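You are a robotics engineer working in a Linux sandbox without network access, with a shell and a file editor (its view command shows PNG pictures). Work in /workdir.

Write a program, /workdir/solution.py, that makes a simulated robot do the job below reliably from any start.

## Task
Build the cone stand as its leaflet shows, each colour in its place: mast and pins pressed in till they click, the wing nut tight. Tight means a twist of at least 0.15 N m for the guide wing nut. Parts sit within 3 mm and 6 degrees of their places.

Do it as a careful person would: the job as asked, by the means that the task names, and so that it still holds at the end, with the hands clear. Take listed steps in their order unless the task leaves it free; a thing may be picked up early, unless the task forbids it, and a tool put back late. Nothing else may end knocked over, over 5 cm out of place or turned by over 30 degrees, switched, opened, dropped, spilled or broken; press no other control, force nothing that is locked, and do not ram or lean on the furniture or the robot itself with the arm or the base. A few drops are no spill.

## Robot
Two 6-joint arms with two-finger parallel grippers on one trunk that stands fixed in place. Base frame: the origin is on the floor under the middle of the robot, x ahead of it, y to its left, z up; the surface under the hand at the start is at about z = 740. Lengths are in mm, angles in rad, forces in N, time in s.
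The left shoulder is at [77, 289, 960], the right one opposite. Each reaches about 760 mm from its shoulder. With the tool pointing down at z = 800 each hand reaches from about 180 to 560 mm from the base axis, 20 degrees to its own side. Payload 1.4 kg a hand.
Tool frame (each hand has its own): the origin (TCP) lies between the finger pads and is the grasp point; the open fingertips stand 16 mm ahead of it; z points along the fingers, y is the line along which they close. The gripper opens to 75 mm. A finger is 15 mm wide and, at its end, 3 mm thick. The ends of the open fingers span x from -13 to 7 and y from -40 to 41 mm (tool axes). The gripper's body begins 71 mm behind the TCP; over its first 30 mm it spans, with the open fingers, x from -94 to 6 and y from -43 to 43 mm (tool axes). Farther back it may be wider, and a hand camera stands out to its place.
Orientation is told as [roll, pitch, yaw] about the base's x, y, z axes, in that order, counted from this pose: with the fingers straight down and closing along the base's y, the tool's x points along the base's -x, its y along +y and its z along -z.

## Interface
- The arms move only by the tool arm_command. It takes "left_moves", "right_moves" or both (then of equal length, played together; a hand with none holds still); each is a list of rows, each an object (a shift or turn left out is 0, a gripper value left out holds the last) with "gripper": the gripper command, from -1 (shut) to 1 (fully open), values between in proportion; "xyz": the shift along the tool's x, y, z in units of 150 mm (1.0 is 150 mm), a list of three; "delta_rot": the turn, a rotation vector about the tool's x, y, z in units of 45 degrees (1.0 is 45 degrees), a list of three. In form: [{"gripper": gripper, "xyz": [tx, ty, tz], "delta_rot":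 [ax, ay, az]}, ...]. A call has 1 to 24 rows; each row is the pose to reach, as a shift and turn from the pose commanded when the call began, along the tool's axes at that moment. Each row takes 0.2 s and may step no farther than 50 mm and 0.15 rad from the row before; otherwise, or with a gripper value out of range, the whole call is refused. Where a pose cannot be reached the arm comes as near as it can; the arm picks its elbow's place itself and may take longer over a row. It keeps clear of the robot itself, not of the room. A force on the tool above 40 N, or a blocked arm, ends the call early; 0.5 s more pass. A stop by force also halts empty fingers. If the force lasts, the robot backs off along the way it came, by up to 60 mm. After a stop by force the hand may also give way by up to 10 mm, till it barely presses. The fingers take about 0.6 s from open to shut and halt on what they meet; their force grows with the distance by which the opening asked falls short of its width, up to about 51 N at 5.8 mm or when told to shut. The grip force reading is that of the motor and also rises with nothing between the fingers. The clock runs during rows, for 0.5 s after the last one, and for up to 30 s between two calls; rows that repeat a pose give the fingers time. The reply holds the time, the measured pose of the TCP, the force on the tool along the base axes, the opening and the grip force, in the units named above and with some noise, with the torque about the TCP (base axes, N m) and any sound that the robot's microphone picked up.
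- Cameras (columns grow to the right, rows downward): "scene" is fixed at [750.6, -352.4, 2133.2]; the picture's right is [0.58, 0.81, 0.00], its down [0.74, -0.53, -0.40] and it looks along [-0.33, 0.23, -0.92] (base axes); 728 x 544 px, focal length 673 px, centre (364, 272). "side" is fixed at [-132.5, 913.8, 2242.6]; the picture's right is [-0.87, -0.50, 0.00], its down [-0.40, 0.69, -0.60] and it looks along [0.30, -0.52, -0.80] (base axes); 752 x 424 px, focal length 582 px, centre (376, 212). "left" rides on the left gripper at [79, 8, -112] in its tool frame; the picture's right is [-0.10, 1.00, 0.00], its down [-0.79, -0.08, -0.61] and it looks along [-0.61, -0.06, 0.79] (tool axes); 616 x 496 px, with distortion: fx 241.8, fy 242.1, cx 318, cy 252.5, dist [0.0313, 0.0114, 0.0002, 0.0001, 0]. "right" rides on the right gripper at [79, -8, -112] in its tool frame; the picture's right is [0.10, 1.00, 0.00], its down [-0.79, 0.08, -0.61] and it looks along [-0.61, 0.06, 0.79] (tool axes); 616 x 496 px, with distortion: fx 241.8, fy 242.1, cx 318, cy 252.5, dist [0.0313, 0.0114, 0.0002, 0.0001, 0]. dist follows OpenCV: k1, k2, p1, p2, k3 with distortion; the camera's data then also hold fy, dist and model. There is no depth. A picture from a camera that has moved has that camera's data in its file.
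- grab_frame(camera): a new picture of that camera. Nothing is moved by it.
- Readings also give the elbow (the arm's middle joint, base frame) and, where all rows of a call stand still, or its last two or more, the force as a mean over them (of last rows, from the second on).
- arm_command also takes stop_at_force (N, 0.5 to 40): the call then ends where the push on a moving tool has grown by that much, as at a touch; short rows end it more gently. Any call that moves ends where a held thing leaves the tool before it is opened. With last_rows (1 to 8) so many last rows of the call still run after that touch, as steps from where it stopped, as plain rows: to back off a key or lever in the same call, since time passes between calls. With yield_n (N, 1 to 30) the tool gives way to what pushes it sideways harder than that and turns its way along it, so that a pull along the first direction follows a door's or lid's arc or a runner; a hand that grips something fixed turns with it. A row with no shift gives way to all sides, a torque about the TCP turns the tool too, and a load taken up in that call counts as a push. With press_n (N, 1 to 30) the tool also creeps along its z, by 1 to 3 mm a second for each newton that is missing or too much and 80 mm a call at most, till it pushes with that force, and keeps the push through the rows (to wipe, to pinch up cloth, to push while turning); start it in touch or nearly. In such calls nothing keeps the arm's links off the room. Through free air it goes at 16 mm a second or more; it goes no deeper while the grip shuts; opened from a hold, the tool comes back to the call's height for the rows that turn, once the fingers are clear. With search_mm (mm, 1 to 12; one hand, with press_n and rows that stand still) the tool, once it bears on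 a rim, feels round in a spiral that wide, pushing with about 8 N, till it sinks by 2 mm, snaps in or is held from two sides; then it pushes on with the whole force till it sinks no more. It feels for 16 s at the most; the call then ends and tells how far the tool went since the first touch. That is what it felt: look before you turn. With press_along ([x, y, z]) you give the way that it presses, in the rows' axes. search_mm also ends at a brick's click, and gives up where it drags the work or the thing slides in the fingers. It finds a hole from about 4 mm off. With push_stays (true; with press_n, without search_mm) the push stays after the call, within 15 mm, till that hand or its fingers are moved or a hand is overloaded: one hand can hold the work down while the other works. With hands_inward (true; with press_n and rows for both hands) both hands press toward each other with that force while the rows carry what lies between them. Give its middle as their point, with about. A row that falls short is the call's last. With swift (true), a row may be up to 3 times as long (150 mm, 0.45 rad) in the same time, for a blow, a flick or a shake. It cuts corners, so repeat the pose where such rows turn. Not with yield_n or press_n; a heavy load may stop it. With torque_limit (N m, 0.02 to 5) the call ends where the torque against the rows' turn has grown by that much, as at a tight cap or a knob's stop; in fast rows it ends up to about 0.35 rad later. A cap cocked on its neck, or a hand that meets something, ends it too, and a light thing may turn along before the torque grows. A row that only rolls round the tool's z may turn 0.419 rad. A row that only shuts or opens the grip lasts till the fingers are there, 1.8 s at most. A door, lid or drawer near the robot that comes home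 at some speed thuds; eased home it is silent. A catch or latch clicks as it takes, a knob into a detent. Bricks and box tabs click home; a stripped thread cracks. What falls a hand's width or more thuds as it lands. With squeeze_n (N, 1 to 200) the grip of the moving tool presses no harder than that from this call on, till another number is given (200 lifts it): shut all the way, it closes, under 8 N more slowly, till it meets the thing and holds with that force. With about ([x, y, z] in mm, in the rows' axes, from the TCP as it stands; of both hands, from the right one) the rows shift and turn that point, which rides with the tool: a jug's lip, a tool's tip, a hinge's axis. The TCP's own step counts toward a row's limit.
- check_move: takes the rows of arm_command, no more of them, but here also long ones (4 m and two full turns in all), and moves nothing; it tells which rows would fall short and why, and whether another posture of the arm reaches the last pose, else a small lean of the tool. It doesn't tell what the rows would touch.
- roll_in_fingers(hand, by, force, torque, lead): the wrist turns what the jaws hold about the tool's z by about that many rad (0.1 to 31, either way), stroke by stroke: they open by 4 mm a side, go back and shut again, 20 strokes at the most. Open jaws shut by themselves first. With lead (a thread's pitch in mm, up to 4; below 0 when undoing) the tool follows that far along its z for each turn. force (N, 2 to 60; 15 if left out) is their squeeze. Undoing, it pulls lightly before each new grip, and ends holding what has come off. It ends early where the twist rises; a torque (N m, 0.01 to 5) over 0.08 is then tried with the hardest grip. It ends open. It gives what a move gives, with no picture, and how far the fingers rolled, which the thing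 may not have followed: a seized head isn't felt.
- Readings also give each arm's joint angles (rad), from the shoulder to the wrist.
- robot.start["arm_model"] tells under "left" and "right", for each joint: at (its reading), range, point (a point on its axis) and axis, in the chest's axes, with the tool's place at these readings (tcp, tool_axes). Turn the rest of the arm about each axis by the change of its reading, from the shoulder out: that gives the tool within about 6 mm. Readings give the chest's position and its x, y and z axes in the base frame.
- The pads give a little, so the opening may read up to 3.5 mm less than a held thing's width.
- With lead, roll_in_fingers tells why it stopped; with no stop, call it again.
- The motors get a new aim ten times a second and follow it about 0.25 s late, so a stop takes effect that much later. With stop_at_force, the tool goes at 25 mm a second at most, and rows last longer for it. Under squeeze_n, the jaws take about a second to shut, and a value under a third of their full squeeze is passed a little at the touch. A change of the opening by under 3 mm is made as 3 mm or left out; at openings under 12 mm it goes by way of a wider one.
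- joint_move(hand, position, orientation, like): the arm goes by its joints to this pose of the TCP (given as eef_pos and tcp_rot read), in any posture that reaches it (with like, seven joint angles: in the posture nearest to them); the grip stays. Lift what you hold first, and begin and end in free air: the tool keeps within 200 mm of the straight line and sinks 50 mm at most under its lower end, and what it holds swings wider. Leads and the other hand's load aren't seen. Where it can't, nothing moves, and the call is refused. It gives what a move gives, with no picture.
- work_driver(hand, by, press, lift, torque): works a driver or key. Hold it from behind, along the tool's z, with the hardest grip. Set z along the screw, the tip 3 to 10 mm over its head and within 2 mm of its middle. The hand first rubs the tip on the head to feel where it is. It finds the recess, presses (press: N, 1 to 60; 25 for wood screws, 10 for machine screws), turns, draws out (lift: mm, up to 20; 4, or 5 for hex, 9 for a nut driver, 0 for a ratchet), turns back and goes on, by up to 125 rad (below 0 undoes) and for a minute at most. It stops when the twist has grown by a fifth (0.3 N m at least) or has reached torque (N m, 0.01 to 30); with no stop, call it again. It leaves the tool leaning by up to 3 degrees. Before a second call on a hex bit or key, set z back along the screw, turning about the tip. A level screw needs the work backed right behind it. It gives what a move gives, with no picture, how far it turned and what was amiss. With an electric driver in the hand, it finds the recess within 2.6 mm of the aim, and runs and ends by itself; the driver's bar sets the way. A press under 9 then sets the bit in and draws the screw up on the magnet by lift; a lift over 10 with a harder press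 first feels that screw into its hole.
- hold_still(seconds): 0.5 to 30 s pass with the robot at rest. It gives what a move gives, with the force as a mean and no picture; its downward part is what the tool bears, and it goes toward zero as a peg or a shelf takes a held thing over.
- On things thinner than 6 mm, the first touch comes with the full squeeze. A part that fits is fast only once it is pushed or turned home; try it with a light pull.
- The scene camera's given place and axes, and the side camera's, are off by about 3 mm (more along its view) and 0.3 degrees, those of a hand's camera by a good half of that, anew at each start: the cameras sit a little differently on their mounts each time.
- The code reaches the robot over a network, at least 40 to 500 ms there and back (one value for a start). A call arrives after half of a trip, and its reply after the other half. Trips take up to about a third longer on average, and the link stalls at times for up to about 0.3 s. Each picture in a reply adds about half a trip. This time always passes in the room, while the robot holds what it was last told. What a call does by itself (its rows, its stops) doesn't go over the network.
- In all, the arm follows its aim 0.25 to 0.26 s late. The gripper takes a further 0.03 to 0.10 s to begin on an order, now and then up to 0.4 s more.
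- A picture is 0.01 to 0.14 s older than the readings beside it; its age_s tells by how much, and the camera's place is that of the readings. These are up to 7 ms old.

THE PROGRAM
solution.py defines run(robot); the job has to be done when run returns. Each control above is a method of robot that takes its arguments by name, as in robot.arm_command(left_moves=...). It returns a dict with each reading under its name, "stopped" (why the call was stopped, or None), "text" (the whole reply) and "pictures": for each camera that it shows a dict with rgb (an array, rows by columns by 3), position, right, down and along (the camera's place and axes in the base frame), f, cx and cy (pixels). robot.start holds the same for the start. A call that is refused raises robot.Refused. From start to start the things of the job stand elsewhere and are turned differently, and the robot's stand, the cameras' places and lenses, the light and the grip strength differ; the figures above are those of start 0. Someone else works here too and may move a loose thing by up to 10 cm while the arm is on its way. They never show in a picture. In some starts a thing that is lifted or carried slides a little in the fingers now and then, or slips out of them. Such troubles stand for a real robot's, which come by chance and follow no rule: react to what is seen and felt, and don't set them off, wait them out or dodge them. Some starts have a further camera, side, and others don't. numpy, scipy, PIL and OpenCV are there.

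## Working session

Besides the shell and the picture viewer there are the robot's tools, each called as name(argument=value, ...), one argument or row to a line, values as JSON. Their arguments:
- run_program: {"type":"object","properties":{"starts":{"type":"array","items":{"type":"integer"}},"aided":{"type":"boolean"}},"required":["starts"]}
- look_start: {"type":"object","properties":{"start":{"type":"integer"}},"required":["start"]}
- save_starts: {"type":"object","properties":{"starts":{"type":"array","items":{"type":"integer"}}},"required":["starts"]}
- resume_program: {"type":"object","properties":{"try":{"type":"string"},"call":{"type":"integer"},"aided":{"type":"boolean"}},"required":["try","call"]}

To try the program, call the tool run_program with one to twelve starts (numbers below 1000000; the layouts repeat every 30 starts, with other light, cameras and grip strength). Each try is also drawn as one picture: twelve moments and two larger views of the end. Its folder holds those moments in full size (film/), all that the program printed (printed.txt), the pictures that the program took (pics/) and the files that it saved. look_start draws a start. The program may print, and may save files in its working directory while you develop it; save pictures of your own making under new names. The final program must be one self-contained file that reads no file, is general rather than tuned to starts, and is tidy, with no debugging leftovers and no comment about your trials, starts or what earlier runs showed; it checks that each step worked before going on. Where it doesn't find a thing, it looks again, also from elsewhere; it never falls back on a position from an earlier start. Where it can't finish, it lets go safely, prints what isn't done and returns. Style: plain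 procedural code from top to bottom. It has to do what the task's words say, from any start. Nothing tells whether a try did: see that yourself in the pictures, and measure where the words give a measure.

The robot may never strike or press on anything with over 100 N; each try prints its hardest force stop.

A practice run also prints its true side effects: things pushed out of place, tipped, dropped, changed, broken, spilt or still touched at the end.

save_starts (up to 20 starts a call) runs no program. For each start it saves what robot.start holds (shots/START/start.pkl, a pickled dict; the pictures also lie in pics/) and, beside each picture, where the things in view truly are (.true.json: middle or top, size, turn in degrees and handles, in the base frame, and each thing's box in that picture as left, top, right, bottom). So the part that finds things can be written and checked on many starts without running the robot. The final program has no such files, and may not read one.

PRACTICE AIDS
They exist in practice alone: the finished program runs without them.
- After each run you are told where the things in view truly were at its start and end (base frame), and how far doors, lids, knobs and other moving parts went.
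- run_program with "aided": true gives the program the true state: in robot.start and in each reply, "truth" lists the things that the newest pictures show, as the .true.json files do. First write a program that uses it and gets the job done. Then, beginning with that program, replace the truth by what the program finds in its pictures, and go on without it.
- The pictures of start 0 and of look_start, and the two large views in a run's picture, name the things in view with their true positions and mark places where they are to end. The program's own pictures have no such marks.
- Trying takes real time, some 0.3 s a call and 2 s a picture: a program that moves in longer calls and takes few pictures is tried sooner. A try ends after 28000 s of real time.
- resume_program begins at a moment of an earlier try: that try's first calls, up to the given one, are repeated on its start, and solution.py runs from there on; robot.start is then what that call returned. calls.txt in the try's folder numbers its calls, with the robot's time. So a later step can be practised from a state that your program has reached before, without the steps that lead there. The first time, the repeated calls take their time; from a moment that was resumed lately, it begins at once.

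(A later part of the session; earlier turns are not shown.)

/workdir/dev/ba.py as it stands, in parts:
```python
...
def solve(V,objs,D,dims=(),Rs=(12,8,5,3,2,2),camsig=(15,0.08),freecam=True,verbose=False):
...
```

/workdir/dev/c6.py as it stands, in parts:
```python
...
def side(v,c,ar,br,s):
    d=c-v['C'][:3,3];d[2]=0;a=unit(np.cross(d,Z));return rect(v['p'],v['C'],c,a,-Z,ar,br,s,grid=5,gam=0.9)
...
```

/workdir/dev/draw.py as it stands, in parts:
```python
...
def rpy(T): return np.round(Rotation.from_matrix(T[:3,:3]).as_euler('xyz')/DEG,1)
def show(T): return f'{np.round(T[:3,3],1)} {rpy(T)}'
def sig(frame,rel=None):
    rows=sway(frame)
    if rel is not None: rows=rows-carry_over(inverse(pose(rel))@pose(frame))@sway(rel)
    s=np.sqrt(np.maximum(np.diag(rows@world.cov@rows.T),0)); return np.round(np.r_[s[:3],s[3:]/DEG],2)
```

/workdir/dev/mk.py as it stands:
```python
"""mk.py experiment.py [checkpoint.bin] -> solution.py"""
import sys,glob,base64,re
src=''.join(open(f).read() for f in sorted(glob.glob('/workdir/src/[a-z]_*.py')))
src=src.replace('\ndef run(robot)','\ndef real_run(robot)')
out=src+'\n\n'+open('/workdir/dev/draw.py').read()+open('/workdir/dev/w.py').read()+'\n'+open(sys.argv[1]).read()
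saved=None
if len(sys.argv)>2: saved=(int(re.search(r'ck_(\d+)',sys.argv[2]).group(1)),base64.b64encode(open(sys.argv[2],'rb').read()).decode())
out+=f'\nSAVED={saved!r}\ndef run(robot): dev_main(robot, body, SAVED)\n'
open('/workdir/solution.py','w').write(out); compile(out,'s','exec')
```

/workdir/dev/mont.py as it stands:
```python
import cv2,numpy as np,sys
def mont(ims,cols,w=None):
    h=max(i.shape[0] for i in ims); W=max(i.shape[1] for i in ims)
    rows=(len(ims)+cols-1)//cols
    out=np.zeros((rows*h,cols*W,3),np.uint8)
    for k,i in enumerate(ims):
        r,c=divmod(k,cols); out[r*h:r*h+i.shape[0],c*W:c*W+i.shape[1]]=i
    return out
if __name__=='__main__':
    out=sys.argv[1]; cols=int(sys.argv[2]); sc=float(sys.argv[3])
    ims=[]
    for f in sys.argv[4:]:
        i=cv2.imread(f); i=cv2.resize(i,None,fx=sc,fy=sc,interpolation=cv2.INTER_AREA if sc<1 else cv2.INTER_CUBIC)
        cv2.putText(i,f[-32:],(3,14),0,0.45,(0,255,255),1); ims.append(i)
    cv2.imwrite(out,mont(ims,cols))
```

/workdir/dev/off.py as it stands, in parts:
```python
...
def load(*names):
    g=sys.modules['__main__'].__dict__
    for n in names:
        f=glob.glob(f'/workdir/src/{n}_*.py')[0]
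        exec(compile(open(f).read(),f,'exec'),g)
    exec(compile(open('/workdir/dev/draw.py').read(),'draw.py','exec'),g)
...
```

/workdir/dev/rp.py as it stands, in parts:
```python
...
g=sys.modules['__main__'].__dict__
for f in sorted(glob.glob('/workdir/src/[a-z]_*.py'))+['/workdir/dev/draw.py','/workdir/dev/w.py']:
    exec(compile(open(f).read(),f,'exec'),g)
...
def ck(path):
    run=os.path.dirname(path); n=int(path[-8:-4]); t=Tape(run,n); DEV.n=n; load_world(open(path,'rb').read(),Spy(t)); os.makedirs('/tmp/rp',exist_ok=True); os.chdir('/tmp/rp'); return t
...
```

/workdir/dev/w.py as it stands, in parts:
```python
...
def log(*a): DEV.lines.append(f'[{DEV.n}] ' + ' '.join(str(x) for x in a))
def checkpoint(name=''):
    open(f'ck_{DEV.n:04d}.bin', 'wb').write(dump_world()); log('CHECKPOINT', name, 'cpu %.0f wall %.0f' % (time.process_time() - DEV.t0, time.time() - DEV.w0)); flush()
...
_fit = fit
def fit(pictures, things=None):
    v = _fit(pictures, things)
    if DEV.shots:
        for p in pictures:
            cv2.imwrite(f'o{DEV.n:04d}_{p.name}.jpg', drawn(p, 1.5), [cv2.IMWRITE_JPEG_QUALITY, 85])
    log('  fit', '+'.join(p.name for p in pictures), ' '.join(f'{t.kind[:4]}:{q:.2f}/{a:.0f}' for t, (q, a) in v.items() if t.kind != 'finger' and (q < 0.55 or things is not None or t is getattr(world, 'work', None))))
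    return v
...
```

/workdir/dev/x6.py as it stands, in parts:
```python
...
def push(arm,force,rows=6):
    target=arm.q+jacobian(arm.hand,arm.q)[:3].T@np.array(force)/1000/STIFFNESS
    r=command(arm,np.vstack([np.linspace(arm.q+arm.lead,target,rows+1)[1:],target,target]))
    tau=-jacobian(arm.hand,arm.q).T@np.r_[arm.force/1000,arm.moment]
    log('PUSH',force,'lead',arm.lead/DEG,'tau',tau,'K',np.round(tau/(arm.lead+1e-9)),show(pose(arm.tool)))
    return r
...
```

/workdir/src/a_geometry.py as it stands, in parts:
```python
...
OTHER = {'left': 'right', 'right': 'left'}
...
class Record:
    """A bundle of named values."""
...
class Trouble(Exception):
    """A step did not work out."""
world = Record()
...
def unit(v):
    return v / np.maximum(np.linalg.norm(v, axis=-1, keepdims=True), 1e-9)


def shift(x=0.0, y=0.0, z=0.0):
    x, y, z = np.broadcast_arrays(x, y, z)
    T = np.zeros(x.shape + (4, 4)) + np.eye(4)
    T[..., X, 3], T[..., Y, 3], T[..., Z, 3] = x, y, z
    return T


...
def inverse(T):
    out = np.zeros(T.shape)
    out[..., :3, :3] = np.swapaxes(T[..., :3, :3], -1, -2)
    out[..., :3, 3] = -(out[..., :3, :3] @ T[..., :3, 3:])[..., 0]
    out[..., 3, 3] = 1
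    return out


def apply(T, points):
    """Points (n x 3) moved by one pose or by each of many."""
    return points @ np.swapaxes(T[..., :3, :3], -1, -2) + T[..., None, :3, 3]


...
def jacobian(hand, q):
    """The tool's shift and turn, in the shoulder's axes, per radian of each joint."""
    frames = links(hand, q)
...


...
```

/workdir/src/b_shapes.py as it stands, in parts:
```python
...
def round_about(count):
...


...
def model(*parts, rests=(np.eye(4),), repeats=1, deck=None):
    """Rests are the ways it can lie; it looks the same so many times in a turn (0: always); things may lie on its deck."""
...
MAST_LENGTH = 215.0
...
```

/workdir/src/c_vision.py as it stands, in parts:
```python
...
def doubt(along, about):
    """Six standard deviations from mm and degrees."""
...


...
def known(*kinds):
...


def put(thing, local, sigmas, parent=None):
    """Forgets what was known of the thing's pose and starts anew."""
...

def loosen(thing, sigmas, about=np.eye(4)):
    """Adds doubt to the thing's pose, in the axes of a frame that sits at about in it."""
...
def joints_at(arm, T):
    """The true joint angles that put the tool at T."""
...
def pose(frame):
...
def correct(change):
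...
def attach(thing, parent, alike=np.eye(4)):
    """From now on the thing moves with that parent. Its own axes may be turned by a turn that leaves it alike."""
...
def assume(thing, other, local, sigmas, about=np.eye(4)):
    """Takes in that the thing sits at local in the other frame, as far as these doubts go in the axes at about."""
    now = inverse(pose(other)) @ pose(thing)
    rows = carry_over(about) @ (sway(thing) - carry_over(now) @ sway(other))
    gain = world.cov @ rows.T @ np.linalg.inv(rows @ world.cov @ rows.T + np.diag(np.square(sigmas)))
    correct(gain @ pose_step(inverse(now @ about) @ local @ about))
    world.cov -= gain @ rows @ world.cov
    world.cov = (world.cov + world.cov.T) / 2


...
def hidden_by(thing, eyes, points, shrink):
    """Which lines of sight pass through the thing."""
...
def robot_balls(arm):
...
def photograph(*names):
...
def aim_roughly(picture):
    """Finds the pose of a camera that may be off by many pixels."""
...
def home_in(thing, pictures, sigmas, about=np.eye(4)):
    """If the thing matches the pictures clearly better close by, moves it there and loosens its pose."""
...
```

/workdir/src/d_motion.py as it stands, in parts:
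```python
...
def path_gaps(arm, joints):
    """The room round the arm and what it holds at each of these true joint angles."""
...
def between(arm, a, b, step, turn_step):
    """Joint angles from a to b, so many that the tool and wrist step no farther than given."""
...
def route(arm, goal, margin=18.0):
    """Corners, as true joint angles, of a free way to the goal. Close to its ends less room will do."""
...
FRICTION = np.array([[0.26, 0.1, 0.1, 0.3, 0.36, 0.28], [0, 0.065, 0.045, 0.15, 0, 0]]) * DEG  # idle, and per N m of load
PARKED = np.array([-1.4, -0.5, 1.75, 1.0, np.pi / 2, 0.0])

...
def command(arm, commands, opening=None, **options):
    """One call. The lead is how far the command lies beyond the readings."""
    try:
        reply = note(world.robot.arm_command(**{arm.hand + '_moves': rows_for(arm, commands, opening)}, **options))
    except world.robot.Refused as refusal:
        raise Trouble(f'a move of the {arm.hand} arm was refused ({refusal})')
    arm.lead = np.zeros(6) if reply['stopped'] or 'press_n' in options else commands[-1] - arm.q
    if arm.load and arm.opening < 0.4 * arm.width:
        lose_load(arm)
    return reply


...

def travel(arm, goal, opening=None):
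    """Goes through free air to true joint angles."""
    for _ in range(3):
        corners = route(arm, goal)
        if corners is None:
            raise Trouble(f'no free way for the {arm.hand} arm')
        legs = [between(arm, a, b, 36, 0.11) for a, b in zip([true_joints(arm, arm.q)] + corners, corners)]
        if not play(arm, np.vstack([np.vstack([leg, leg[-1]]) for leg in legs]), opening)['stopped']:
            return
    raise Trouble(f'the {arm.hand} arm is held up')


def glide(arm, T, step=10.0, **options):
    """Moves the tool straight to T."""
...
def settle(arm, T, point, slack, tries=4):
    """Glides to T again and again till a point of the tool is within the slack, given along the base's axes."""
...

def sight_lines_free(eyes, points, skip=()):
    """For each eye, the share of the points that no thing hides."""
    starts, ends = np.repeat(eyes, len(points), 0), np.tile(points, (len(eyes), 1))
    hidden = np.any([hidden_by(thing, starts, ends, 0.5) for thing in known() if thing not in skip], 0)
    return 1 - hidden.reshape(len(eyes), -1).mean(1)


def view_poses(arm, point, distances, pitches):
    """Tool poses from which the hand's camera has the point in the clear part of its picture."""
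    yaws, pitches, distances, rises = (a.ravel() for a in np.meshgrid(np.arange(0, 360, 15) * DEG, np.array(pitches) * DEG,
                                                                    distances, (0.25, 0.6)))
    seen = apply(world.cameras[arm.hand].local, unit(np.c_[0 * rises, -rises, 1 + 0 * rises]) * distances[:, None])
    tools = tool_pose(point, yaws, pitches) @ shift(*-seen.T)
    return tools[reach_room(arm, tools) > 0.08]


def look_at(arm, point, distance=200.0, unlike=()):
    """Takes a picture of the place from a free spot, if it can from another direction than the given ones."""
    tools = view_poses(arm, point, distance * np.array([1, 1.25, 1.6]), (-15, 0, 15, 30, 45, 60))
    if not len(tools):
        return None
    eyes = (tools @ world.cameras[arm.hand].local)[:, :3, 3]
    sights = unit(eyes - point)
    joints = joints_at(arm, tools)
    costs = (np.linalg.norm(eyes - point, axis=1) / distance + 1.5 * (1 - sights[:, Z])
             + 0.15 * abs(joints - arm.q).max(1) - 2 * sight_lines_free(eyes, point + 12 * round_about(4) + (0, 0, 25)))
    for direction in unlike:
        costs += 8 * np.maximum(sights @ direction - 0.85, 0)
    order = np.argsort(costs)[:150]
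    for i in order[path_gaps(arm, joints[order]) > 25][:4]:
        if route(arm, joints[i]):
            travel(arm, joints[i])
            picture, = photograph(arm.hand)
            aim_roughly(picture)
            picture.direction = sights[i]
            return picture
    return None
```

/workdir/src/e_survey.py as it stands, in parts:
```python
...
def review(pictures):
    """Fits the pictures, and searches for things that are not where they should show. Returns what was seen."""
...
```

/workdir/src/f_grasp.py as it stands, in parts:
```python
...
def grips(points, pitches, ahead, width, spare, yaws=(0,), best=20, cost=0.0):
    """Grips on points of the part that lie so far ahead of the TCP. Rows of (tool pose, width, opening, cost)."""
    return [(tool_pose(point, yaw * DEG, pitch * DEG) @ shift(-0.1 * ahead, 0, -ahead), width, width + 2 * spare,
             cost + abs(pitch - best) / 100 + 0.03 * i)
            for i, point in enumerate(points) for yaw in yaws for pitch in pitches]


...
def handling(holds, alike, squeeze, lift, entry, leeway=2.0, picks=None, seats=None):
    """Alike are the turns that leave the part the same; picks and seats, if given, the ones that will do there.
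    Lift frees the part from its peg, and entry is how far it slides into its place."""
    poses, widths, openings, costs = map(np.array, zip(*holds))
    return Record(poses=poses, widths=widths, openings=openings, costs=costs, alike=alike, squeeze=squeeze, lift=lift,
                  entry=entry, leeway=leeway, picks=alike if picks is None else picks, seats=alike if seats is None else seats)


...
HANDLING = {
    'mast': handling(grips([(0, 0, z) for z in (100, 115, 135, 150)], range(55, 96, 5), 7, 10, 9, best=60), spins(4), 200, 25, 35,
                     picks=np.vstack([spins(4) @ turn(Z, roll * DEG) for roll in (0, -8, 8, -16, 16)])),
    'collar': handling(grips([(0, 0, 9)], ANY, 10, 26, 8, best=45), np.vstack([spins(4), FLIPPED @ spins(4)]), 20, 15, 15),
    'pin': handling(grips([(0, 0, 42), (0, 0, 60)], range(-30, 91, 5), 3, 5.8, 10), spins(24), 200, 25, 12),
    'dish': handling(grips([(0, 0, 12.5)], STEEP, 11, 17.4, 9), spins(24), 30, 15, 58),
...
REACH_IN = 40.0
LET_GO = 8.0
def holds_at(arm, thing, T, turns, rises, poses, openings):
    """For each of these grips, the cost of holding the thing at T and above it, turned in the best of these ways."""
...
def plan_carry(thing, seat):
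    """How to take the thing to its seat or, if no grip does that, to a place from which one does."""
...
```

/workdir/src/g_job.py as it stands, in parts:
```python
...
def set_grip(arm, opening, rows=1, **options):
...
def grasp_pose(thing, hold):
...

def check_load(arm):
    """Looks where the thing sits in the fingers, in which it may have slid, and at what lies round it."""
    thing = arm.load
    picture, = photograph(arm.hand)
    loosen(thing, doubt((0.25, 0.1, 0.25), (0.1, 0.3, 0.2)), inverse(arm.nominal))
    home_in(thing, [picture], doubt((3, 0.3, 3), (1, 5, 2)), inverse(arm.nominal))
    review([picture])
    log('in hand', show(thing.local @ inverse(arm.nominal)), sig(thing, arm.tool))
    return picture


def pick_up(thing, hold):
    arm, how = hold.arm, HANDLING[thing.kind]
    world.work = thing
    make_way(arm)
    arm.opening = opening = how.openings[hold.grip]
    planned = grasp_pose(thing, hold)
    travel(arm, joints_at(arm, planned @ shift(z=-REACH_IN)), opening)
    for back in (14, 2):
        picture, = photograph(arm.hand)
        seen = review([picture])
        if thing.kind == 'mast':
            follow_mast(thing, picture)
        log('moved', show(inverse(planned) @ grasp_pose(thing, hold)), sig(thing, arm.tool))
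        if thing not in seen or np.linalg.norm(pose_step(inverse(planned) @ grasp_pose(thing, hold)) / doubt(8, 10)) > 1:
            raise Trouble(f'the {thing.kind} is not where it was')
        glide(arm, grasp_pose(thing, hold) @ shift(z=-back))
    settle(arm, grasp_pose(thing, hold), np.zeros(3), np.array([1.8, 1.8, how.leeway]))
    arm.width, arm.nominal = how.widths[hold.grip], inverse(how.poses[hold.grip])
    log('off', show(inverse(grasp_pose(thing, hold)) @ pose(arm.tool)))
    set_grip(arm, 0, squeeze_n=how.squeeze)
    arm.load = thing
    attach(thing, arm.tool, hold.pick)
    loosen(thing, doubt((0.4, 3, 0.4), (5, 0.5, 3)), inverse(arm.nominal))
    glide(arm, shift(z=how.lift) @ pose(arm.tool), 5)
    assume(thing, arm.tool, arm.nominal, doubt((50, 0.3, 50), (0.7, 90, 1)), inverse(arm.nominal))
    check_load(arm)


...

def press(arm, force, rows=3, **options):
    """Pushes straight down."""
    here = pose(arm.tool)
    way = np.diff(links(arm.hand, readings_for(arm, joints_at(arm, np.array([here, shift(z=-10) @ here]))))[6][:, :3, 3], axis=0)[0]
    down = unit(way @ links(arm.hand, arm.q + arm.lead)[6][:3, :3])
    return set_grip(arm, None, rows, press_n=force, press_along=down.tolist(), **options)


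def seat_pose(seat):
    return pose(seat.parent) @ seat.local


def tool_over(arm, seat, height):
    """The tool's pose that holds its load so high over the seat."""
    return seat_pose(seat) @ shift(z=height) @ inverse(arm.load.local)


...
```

View /tmp/m.jpg

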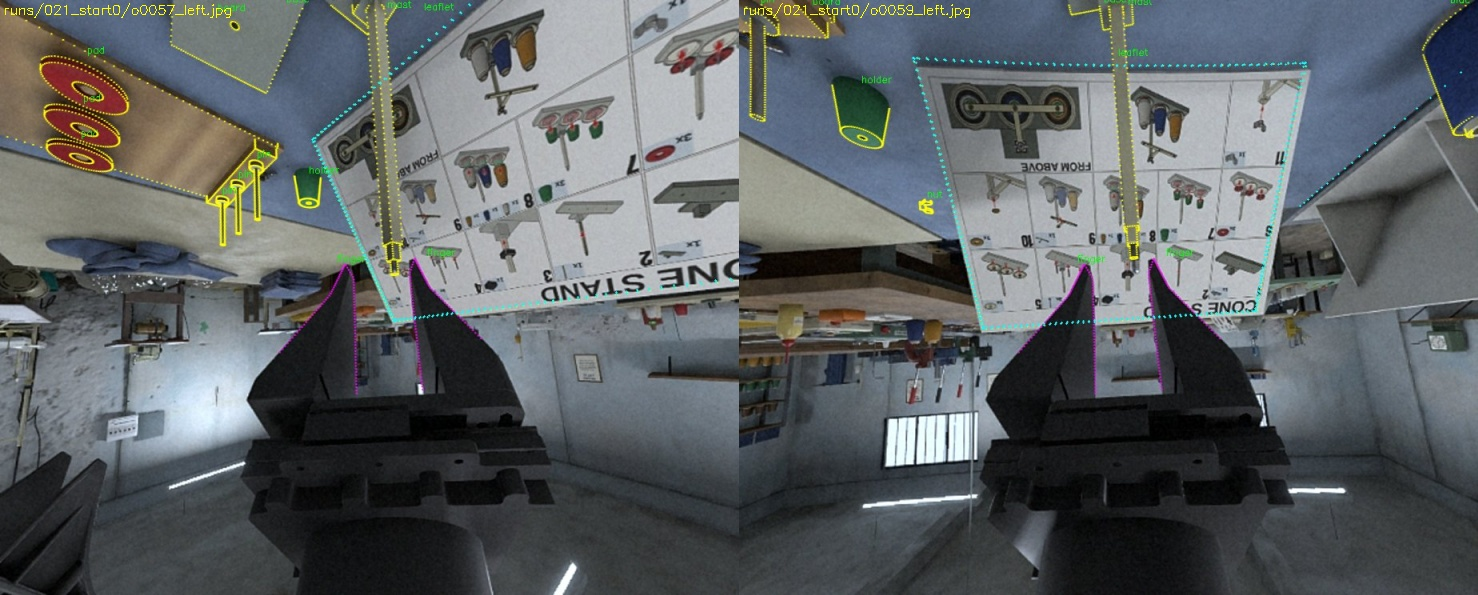

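```bash
cd /workdir
cat > /tmp/e.py <<'E'
import sys; sys.path.insert(0,'/workdir/dev'); from sub import sub
def cut(p,a,b,new):
    s=open(p).read(); i=s.index(a); j=s.index(b,i) if b else len(s); open(p,'w').write(s[:i]+new+s[j:])
sub('d',"PARKED = np.array","STIFFNESS = np.array([80.0, 80, 80, 10, 10, 10])  # N m per rad\nPARKED = np.array",
"    arm.lead = np.zeros(6) if reply['stopped'] or 'press_n' in options else","    arm.lead = np.zeros(6) if reply['stopped'] else",
'''def travel(arm''','''def push(arm, force, drop=0.0):
    """Pushes straight down on the gripped point. Each soft joint is commanded as far ahead as its share of the force asks."""
    here = pose(arm.tool)
    J = jacobian(arm.hand, arm.q)
    wrench = np.r_[0, 0, -force, np.cross(here[:3, :3] @ arm.grip_point, (0, 0, -force))]
    goal = arm.q + np.linalg.solve(J, (0, 0, -drop, 0, 0, 0)) + J.T @ (wrench * (1, 1, 1, 1, 1, 1)) / 1000 / STIFFNESS
    return command(arm, np.vstack([between(arm, arm.q + arm.lead, goal, 12, 0.05), goal, goal]))


def travel(arm'''.replace(" * (1, 1, 1, 1, 1, 1))",")").replace("J.T @ (wrench)","J.T @ wrench"))
cut('/workdir/src/d_motion.py','def sight_lines_free','def view_poses','''def sight_lines_free(eyes, points, arm):
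    """For each eye, the share of the points that neither a thing nor this arm hides."""
    starts, ends = np.repeat(eyes, len(points), 0), np.tile(points, (len(eyes), 1))
    hidden = np.any([hidden_by(thing, starts, ends, 0.5) for thing in known()], 0)
    rays = ends - starts
    for centre, radius in zip(*robot_balls(arm)):
        nearest = np.clip(np.sum(rays * (centre - starts), 1) / np.sum(rays * rays, 1), 0, 1)
        hidden |= np.linalg.norm(starts + nearest[:, None] * rays - centre, axis=1) < radius
    return 1 - hidden.reshape(len(eyes), -1).mean(1)


''')
cut('/workdir/src/d_motion.py','def look_at',None,'''def look_at(arm, point, distance=200.0, unlike=(), steep=1.0):
    """Takes a picture of the place from a free spot, if it can from another direction than the given ones."""
    tools = view_poses(arm, point, distance * np.array([1, 1.25, 1.6]), (-15, 0, 15, 30, 45, 60))
    if not len(tools):
        return None
    eyes = (tools @ world.cameras[arm.hand].local)[:, :3, 3]
    sights = unit(eyes - point)
    joints = joints_at(arm, tools)
    costs = (np.linalg.norm(eyes - point, axis=1) / distance + 1.5 * abs(steep - sights[:, Z]) + 0.15 * abs(joints - arm.q).max(1)
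             - 2 * sight_lines_free(eyes, point + 12 * round_about(4) + (0, 0, 25 * (steep == 1)), world.arms[OTHER[arm.hand]]))
    for direction in unlike:
        costs += 3 * np.maximum(abs(sights @ direction) - 0.5, 0) ** 2 + 6 * np.maximum(sights @ direction - 0.85, 0)
    order = np.argsort(costs)[:200]
    for i in order[path_gaps(arm, joints[order]) > 25][:4]:
        if route(arm, joints[i]):
            travel(arm, joints[i])
            picture, = photograph(arm.hand)
            aim_roughly(picture)
            picture.direction = sights[i]
            return picture
    return None
''')
cut('/workdir/src/g_job.py','def check_load','def pick_up','''def check_load(arm, picture=None):
    """Looks where the thing sits in the fingers, in which it may have slid, and at what lies round it."""
    thing, gripped = arm.load, inverse(arm.nominal)
    picture = picture or photograph(arm.hand)[0]
    loosen(thing, doubt((0.25, 0.1, 0.25), (0.1, 0.3, 0.2)), gripped)
    quality, amount = fit([picture], [thing], trial=True).get(thing, (1, 0))
    if quality < 0.6:
        home_in(thing, [picture], doubt((3, 0.3, 3), (1, 5, 2)), gripped)
    review([picture])
    log('in hand', show(thing.local @ gripped), sig(thing, arm.tool))


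''')
sub('c','def fit(pictures, things=None):\n    """Fits the filter to pictures of one moment. Returns','def fit(pictures, things=None, trial=False):\n    """Fits the filter to pictures of one moment, unless it is a trial. Returns',
'''    gain = world.cov @ rows.T
    correct(gain @ lever)
    world.cov -= gain @ np.linalg.solve(system, certainty) @ gain.T
    world.cov = (world.cov + world.cov.T) / 2
''','''    if not trial:
        gain = world.cov @ rows.T
        correct(gain @ lever)
        world.cov -= gain @ np.linalg.solve(system, certainty) @ gain.T
        world.cov = (world.cov + world.cov.T) / 2
''')
sub('/workdir/dev/w.py',"def fit(pictures, things=None):\n    v = _fit(pictures, things)\n","def fit(pictures, things=None, trial=False):\n    v = _fit(pictures, things, trial)\n    if trial: return v\n")
sub('g',"    log('off', show(inverse(grasp","    arm.grip_point = np.array([0, 0, how.aheads[hold.grip]])\n    log('off', show(inverse(grasp")
sub('f',"Rows of (tool pose, width, opening, cost)","Rows of (tool pose, ahead, width, opening, cost)","0, -ahead), width,","0, -ahead), ahead, width,",
"    poses, widths, openings, costs = map","    poses, aheads, widths, openings, costs = map","Record(poses=poses, widths","Record(poses=poses, aheads=aheads, widths",
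"for z in (100, 115, 135, 150)]","for z in (85, 100, 115, 135, 150)]")
cut('/workdir/src/g_job.py','def press(','def seat_pose','')
cut('/workdir/src/g_job.py','def tool_over',None,'''def tool_over(arm, seat, height, aside=(0, 0)):
    """The tool's pose that holds its load so high over the seat."""
    return seat_pose(seat) @ shift(*aside, height) @ inverse(arm.load.local)


def tip_of(thing):
    return np.array([[0, 0, thing.model.skin[:, Z].min()]])


def offset_from(seat, thing):
    """Where the thing's lower end is, counted from where it belongs."""
    return (apply(inverse(seat_pose(seat)) @ pose(thing), tip_of(thing)) - tip_of(thing))[0]


def turned_seat(arm, seat, turns, rises):
    """The seat, turned to suit the way the load truly sits in the fingers."""
    thing = arm.load
    holds = holds_at(arm, thing, seat_pose(seat), turns, rises, inverse(thing.local)[None], [arm.width + LET_GO])
    if np.isinf(holds.costs[0]):
        raise Trouble(f'the {thing.kind} sits badly in the fingers')
    return Record(parent=seat.parent, local=seat.local @ holds.turns[0])


def aim(arm, seat, height, aside=(0, 0), slack=0.8):
    settle(arm, tool_over(arm, seat, height, aside), apply(arm.load.local, tip_of(arm.load))[0], np.array([slack, slack, 2.5]))


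def hover(arm, seat, height):
    """Brings the load over its seat, and down to just above that height."""
    travel(arm, joints_at(arm, tool_over(arm, seat, height + 20)))
    for above, slack in ((8, 3.0), (4, 0.8)):
        check_load(arm)
        log('rel', show(inverse(seat_pose(seat)) @ pose(arm.load)), sig(arm.load, seat.parent))
        aim(arm, seat, height + above, slack=slack)


def watch(arm):
    """Has the other hand's camera look at the load's lower end from the side."""
    point = apply(pose(arm.load), tip_of(arm.load))[0]
    own = unit(pose(world.cameras[arm.hand])[:3, 3] - point)
    picture = look_at(world.arms[OTHER[arm.hand]], point, 150, [own], steep=0.4)
    if picture:
        check_load(arm, picture)


def sink(arm, seat, aside, force):
    """Slides the load down as far as a light push takes it. Returns its height over the seat."""
    height = offset_from(seat, arm.load)[Z]
    while height > -1:
        drop = min(height + 4, 10)
        glide(arm, tool_over(arm, seat, height - drop, aside), 4, touching=True)
        if height - offset_from(seat, arm.load)[Z] < 0.6 * drop:
            push(arm, force, 2)
        before, (*aside, height) = height, offset_from(seat, arm.load)
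        log('   sink', np.r_[aside, height], rpy(inverse(seat_pose(seat)) @ pose(arm.load)))
        if before - height < 2:
            break
    return height


ASIDE = np.vstack([[0, 0, 0], 1.4 * round_about(6), 2.8 * round_about(10)])[:, :2]


def lower(arm, seat, enough, force=3.0):
    """Lowers the load to its seat. Where it catches, it is lifted a little and tried again close by."""
    height = sink(arm, seat, (0, 0), force)
    for count, aside in enumerate(ASIDE):
        if height < enough:
            return
        glide(arm, shift(z=4) @ pose(arm.tool), 4)
        if count == 0:
            watch(arm)
            log('rel', show(inverse(seat_pose(seat)) @ pose(arm.load)), sig(arm.load, seat.parent))
        aim(arm, seat, offset_from(seat, arm.load)[Z], aside, 0.6)
        height = sink(arm, seat, aside, force)
    raise Trouble(f'the {arm.load.kind} does not go into its place')


def press_home(arm):
    """Presses ever harder till the click is heard."""
    clicked = False
    for force in (10, 16, 21, 25, 29, 33):
        reply = push(arm, force)
        clicked = 'snap' in reply['text'] or 'click' in reply['text']
        if clicked or reply['stopped']:
            break
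    push(arm, 0)
    return clicked


def let_go(arm, parent=None):
    """Eases off, opens the fingers and draws them back."""
    push(arm, 0)
    thing, arm.load = arm.load, None
    attach(thing, parent)
    set_grip(arm, arm.width + LET_GO)
    glide(arm, pose(arm.tool) @ shift(z=-REACH_IN), 7)
    return thing
''')
E
python3 /tmp/e.py && cat > dev/lib2.py <<'E'
def take(thing,seat):
    how=HANDLING[thing.kind]
    for i in range(3):
        hold,T=plan_carry(thing,seat_pose(seat)); log('PLAN',thing.kind,hold.arm.hand,hold.grip,'%.1f'%hold.cost,show(grasp_pose(thing,hold)),'direct' if np.allclose(T,seat_pose(seat)) else 'REGRASP')
        try: pick_up(thing,hold); break
        except Trouble as e: log('TROUBLE',e)
    return hold.arm,turned_seat(hold.arm,seat,how.seats,(how.entry/2,how.entry+12))
def rel(name,seat,thing): log(name,'rel',show(inverse(seat_pose(seat))@pose(thing)),sig(thing,seat.parent))
def do(thing,seat,enough=3):
    arm,seat=take(thing,seat); hover(arm,seat,HANDLING[thing.kind].entry); checkpoint('above '+thing.kind)
    lower(arm,seat,enough)
    if thing.kind in('mast','pin'): log('CLICK',press_home(arm))
    let_go(arm,seat.parent); rel('left',seat,thing); loosen(thing,doubt((1,1,2),1)); review(photograph(arm.hand)); rel('seen',seat,thing); checkpoint(thing.kind)
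E
cat dev/lib2.py > dev/x7.py; cat >> dev/x7.py <<'E'
def body(robot):
    mast,=known('mast'); put(mast,shift(75,0,11),doubt((.3,.3,1),.3),world.base)
    nut=[t for t in world.things if t.kind=='nut'][0]; nut.local=None
    do(known('guide')[0],Record(parent=mast,local=shift(z=MAST_LENGTH)))
    do(known('washer')[0],Record(parent=mast,local=shift(z=MAST_LENGTH+12)))
E
python3 dev/mk.py dev/x7.py runs/021_start0/ck_0059.bin && echo OK && cat > /tmp/t.py <<'E'
import rp
t=ck('runs/021_start0/ck_0059.bin')
mast,=known('mast'); put(mast,shift(75,0,11),doubt((.3,.3,1),.3),world.base)
for k,z in (('guide',215),('washer',227)):
    th=known(k)[0]; t0=time.time(); hold,T=plan_carry(th,pose(mast)@shift(z=z)); print(k,hold.arm.hand,hold.grip,hold.cost,show(grasp_pose(th,hold)),show(T),time.time()-t0)
E
cp /tmp/t.py dev/t.py; OMP_NUM_THREADS=1 python3 dev/t.py
```

```text
OK
guide right 10 0.9675566872046697 [324.  -93.3 769.2] [-179.8   19.8  179.5] [476.2 -74.8 966.2] [-0.  -0.1  2.2] 0.05875515937805176
washer right 10 1.0194057548777238 [ 224.3 -388.   769.9] [179.7  19.9  98.9] [476.2 -74.8 978.2] [-0.  -0.1  2.2] 0.2935299873352051
```

resume_program(
  try="021_start0",
  call=59,
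)

```text
start 0: the program ran to its end; ended at 236 s after 50 calls; force stops 0; side effects: none; picture: runs/022_start0/film.png
truly, at the start (base frame, mm): stand base middle [431.0, -78.0, 762.0], turned -87.0 degrees; cone dish middle [235.0, 117.0, 748.0], turned 106.0 degrees; felt pad middle [313.0, -329.0, 760.0], turned 175.0 degrees; cone holder middle [568.0, -363.0, 765.0], turned -36.0 degrees; topstitch cone middle [370.0, 242.0, 798.0], turned -61.0 degrees; cone dish middle [352.0, 139.0, 748.0], turned -178.0 degrees; felt pad middle [307.0, -401.0, 760.0], turned 175.0 degrees; cone holder middle [205.0, -298.0, 773.0], turned -157.0 degrees; topstitch cone middle [570.0, 265.0, 798.0], turned -121.0 degrees; cone dish middle [471.0, 130.0, 748.0], turned 180.0 degrees; felt pad middle [300.0, -472.0, 760.0], turned 175.0 degrees; cone holder middle [201.0, -472.0, 773.0], turned 108.0 degrees; topstitch cone middle [231.0, 228.0, 798.0], turned 128.0 degrees; mast collar middle [264.0, -235.0, 747.0], turned -93.0 degrees; thread guide middle [289.0, -95.0, 758.0], turned -90.0 degrees; brass washer middle [227.0, -393.0, 758.0], turned 175.0 degrees
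truly, at the end (base frame, mm): stand base middle [431.0, -78.0, 762.0], turned -87.0 degrees; cone dish middle [235.0, 117.0, 748.0], turned 106.0 degrees; felt pad middle [313.0, -329.0, 760.0], turned 175.0 degrees; cone holder middle [568.0, -363.0, 765.0], turned -36.0 degrees; topstitch cone middle [370.0, 242.0, 798.0], turned -61.0 degrees; cone dish middle [352.0, 139.0, 748.0], turned -178.0 degrees; felt pad middle [307.0, -401.0, 760.0], turned 175.0 degrees; cone holder middle [205.0, -298.0, 773.0], turned -157.0 degrees; topstitch cone middle [570.0, 265.0, 798.0], turned -121.0 degrees; cone dish middle [471.0, 130.0, 748.0], turned 180.0 degrees; felt pad middle [300.0, -472.0, 760.0], turned 175.0 degrees; cone holder middle [201.0, -472.0, 773.0], turned 108.0 degrees; topstitch cone middle [231.0, 228.0, 798.0], turned 128.0 degrees; mast collar middle [264.0, -235.0, 747.0], turned -93.0 degrees; thread guide middle [440.0, -77.0, 970.0], turned -87.0 degrees; brass washer middle [475.0, -76.0, 981.0], turned -87.0 degrees
```

```bash
cd /workdir; cut -c1-170 runs/022_start0/log.txt; python3 dev/mont.py /tmp/m.jpg 3 0.6 $(ls runs/022_start0/o0*.jpg | tail -15)
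```

```text
[59] PLAN guide right 10 1.0 [324.  -93.3 769.2] [-179.8   19.8  179.5] direct
[60]     l 11  t 160.2 [448.8, 233.6, 1122.4] F [4.9, -2.5, 5.1] M [-0.04, 0.0, 0.06] w 29.4 0.1
[61]     l 11  t 163.1 [299.7, 394.0, 1140.4] F [2.5, -1.3, 4.0] M [0.02, 0.01, 0.04] w 29.4 0.0
[62]     r 16  t 167.0 [310.9, -91.5, 807.6] F [-0.3, -1.6, 2.1] M [0.0, 0.08, 0.07] w 35.9 0.1
[63]   fit right mast:0.55/17 guid:0.78/384
[63] moved [ 0.6 -0.9 -0. ] [-0.1  0.  -0. ] [0.29 0.18 0.36 0.17 0.19 0.15]
[64]     r 4  t 169.2 [316.8, -91.2, 784.6] F [-0.2, 1.0, 2.8] M [-0.01, 0.06, -0.07] w 35.9 0.0
[65]   fit right guid:0.75/370
[65] moved [ 0.2 -1.   0.1] [-0.1  0.   0. ] [0.25 0.14 0.33 0.14 0.17 0.14]
[66]     r 3  t 171.3 [319.6, -92.3, 773.4] F [-0.9, 0.3, 2.6] M [-0.05, 0.06, -0.09] w 35.9 0.0
[66]       off [-1.33 -0.37  1.38]
[67]     r 2  t 172.4 [320.5, -93.1, 771.6] F [-1.4, -0.3, 1.7] M [-0.06, 0.0, -0.05] w 35.9 0.1
[67]       off [-0.4  -1.17 -0.4 ]
[67] off [ 0.5 -1.2  0.2] [ 0.   0.1 -0.2]
[68]     r 1 {'squeeze_n': 200} t 173.5 [320.5, -93.2, 771.5] F [-2.6, -1.0, 1.2] M [0.0, -0.01, -0.02] w 19.2 51.0
[69]     r 7  t 175.7 [320.3, -94.2, 794.7] F [0.1, 0.7, -4.0] M [0.0, -0.08, -0.04] w 19.2 50.7
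[70]   fit right guid:0.71/322
[70] in hand [-1.1 -0.  -0.1] [ 0.1 -0.4  0.6] [0.31 0.17 0.42 0.21 0.25 0.18]
[71]     r 20  t 181.1 [472.6, -76.0, 1030.5] F [-5.4, -2.0, -3.1] M [-0.01, -0.06, -0.02] w 19.0 50.7
[72]   fit right guid:0.71/326
[72] in hand [-1.2 -0.1  0.2] [ 0.4 -0.7  0.5] [0.29 0.15 0.39 0.17 0.24 0.16]
[72] rel [ 0.5 -0.9 44.2] [ 0.1 -0.7  0.1] [1.37 0.52 1.07 0.22 0.36 0.33]
[72]       off [ 0.48 -0.91 14.16]
[73]     r 4  t 183.3 [471.3, -74.4, 1015.8] F [4.2, 3.8, 1.0] M [-0.07, -0.03, 0.01] w 19.0 50.4
[73]       off [-0.68  0.05 -0.97]
[74]   fit right guid:0.72/330
[74] in hand [-1.3 -0.1  0.4] [ 0.6 -0.9  0.5] [0.28 0.14 0.39 0.16 0.23 0.16]
[74] rel [-0.6 -0.3 28.9] [-0.3  0.4 -0.2] [1.29 0.39 1.05 0.19 0.35 0.32]
[74]       off [-0.6  -0.37  2.85]
[75]     r 2  t 185.1 [472.2, -74.4, 1014.2] F [6.2, 4.3, 3.0] M [-0.05, 0.04, -0.04] w 19.0 51.0
[75]       off [ 0.29 -0.02  1.2 ]
[75] CHECKPOINT above guide cpu 2 wall 135
[76]     r 4  t 186.6 [472.8, -74.1, 1005.8] F [6.3, 3.8, 3.0] M [-0.06, -0.01, -0.01] w 19.0 50.8
[76]    sink [ 0.87  0.44 18.75] [ 0.1 -0.4  0. ]
[77]     r 4  t 188.1 [473.3, -74.1, 995.9] F [6.3, 3.9, 2.9] M [-0.03, -0.02, -0.01] w 19.0 51.5
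[77]    sink [1.35 0.38 8.81] [ 0.1 -0.2  0. ]
[78]     r 4  t 189.7 [473.2, -73.7, 987.3] F [6.8, 4.0, 2.9] M [-0.04, 0.01, 0.0] w 19.0 51.0
[78]    sink [1.48 0.36 0.18] [ 0.2 -0.3  0. ]
[79]     r 3  t 191.0 [473.3, -73.6, 986.3] F [1.0, 1.2, 4.5] M [-0.01, 0.02, 0.02] w 19.0 51.4
[80]     r 3  t 192.3 [473.0, -73.9, 986.3] F [6.5, 3.1, 8.6] M [-0.04, 0.07, -0.04] w 19.0 51.2
[80]    sink [ 1.27  0.28 -0.82] [ 0.3 -0.6  0. ]
[81]     r 4  t 193.8 [473.1, -72.6, 986.9] F [7.7, 4.0, 5.4] M [-0.03, 0.07, -0.03] w 19.0 50.8
[82]     r 1  t 195.8 [473.2, -72.9, 986.6] F [-0.2, 0.3, 0.0] M [0.03, -0.02, 0.03] w 28.1 0.0
[83]     r 7  t 197.9 [458.9, -72.9, 1027.4] F [-3.5, -3.2, -3.1] M [0.06, -0.03, 0.1] w 28.1 0.1
[83] left rel [ 2.   0.7 -0.2] [ 0.5 -0.9  0.1] [1.24 0.62 1.21 0.22 0.37 0.33]
[84]   fit right guid:0.81/381
[84] seen rel [1.6 1.1 0.1] [ 0.8 -4.4 -0.1] [0.93 0.29 1.05 0.25 0.37 0.34]
[84] CHECKPOINT guide cpu 2 wall 160
[84] PLAN washer right 11 1.3 [ 225.1 -388.2  769.6] [179.7  24.9  83.9] direct
[85]     r 11  t 201.8 [439.8, -246.3, 953.9] F [7.0, 2.2, 1.7] M [-0.05, 0.09, 0.02] w 32.0 0.0
[86]     r 11  t 204.7 [222.9, -371.1, 807.2] F [2.9, 0.5, -0.5] M [0.05, 0.04, 0.03] w 32.0 0.1
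[87]   fit right wash:0.83/37
[87] moved [ 1.  -2.8 -0.4] [-0. -0.  0.] [0.26 0.5  0.45 0.69 0.67 0.72]
[88]     r 4  t 206.7 [224.9, -385.6, 785.2] F [0.8, 1.8, 2.0] M [0.06, 0.0, -0.08] w 32.0 0.1
[89]   fit right hold:0.53/125 wash:0.74/40
[89] moved [-2.   0.3  1. ] [-0.1 -0.1 -0. ] [0.19 0.47 0.4  0.67 0.66 0.71]
[90]     r 3  t 208.6 [224.2, -389.9, 772.2] F [-1.2, 0.7, 2.6] M [0.03, 0.08, -0.01] w 32.0 0.0
[90]       off [0.62 0.45 0.72]
[90] off [ 0.2  0.6 -0.9] [-0.2 -0.1  0.4]
[91]     r 1 {'squeeze_n': 15} t 210.5 [223.9, -389.4, 771.9] F [-1.5, 0.4, 0.6] M [-0.05, -0.02, 0.03] w 17.2 12.7
[92]     r 5  t 212.2 [221.7, -389.3, 785.6] F [-0.3, 1.5, -3.4] M [-0.04, -0.04, 0.05] w 17.2 12.9
[93]   fit right wash:0.76/34
[93] in hand [-1.3 -0.2  0.9] [ 0.  -0.2  0.1] [0.63 0.26 0.47 0.72 0.86 0.93]
[94]     r 12  t 216.1 [485.2, -210.7, 1013.5] F [-6.4, -4.1, -3.9] M [0.03, -0.11, -0.01] w 17.2 12.7
[95]     r 11  t 219.0 [471.8, -76.3, 1023.7] F [-5.5, -2.6, -3.4] M [0.01, -0.07, 0.06] w 17.2 12.5
[96]   fit right wash:0.79/34
[96] in hand [-1. -0.  1.] [-0.1 -0.3  0.1] [0.66 0.22 0.49 0.7  0.89 0.94]
[96] rel [ 1.2 -1.7 28.7] [ 0.2 -0.3  0.2] [1.16 0.3  0.92 0.71 0.91 1.  ]
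[96]       off [ 1.25 -1.68 12.67]
[97]     r 4  t 221.1 [469.8, -74.6, 1012.3] F [5.6, 3.3, 2.4] M [-0.01, 0.08, 0.02] w 17.2 13.1
[97]       off [-0.77 -0.08  0.81]
[98]   fit right wash:0.82/34
[98] in hand [-1.   0.   1.1] [-0.1 -0.4  0.1] [0.69 0.2  0.51 0.69 0.91 0.96]
[98] rel [ 0.1 -1.6 16.5] [ 0.1 -0.3 -0.4] [1.12 0.26 0.89 0.7  0.93 1.01]
[98]       off [ 0.18 -1.63  4.55]
[99]     r 2  t 222.8 [468.8, -72.9, 1011.7] F [5.2, 4.0, 3.6] M [-0.05, 0.02, -0.05] w 17.2 13.1
[99]       off [-0.83  0.09  4.09]
[100]     r 2  t 223.9 [469.4, -72.8, 1003.8] F [1.4, 0.9, 2.0] M [0.0, 0.01, 0.01] w 17.2 13.4
[100]       off [-0.29  0.04 -3.45]
[101]     r 2  t 225.0 [469.5, -74.4, 1006.2] F [-2.9, -1.3, -2.2] M [0.04, -0.03, 0.0] w 17.2 13.3
[101]       off [-1.11  0.27 -1.21]
[102]     r 2  t 226.1 [471.6, -74.0, 1006.8] F [0.4, 1.6, -0.1] M [-0.02, 0.03, -0.02] w 17.2 12.4
[102] CHECKPOINT above washer cpu 4 wall 211
[103]     r 4  t 227.7 [471.3, -74.4, 999.5] F [4.8, 4.5, 3.4] M [-0.05, 0.01, -0.02] w 17.2 13.2
[103]    sink [0.76 0.49 3.75] [ 0.4 -0.6 -0. ]
[104]     r 3  t 229.0 [471.4, -74.3, 998.5] F [-2.4, 1.0, 5.5] M [0.01, 0.04, -0.02] w 17.2 12.9
[105]     r 3  t 230.5 [470.9, -74.1, 998.7] F [4.3, 2.3, 7.8] M [-0.06, 0.09, 0.06] w 17.2 13.0
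[105]    sink [0.64 0.5  2.98] [ 0.6 -1.1 -0. ]
[106]     r 4  t 232.0 [471.3, -74.0, 999.1] F [-1.7, -0.2, 1.0] M [-0.02, 0.01, -0.06] w 17.2 12.3
[107]     r 1  t 233.2 [472.4, -73.3, 998.4] F [-0.4, 0.3, 0.0] M [-0.01, -0.03, -0.01] w 26.3 0.0
[108]     r 7  t 235.3 [454.4, -74.8, 1031.9] F [0.2, -1.0, -2.8] M [0.05, -0.03, 0.03] w 26.3 0.0
[108] left rel [1.  0.5 3.2] [ 0.6 -1.2 -0. ] [1.15 0.51 1.03 0.7  0.93 1.02]
[109]   fit right wash:0.80/41
[109] seen rel [0.6 0.6 0.3] [ 0.5 -2.  -0.1] [1.38 0.31 1.31 1.16 1.29 1.42]
[109] CHECKPOINT washer cpu 4 wall 230
[109] CHECKPOINT end cpu 4 wall 230
```

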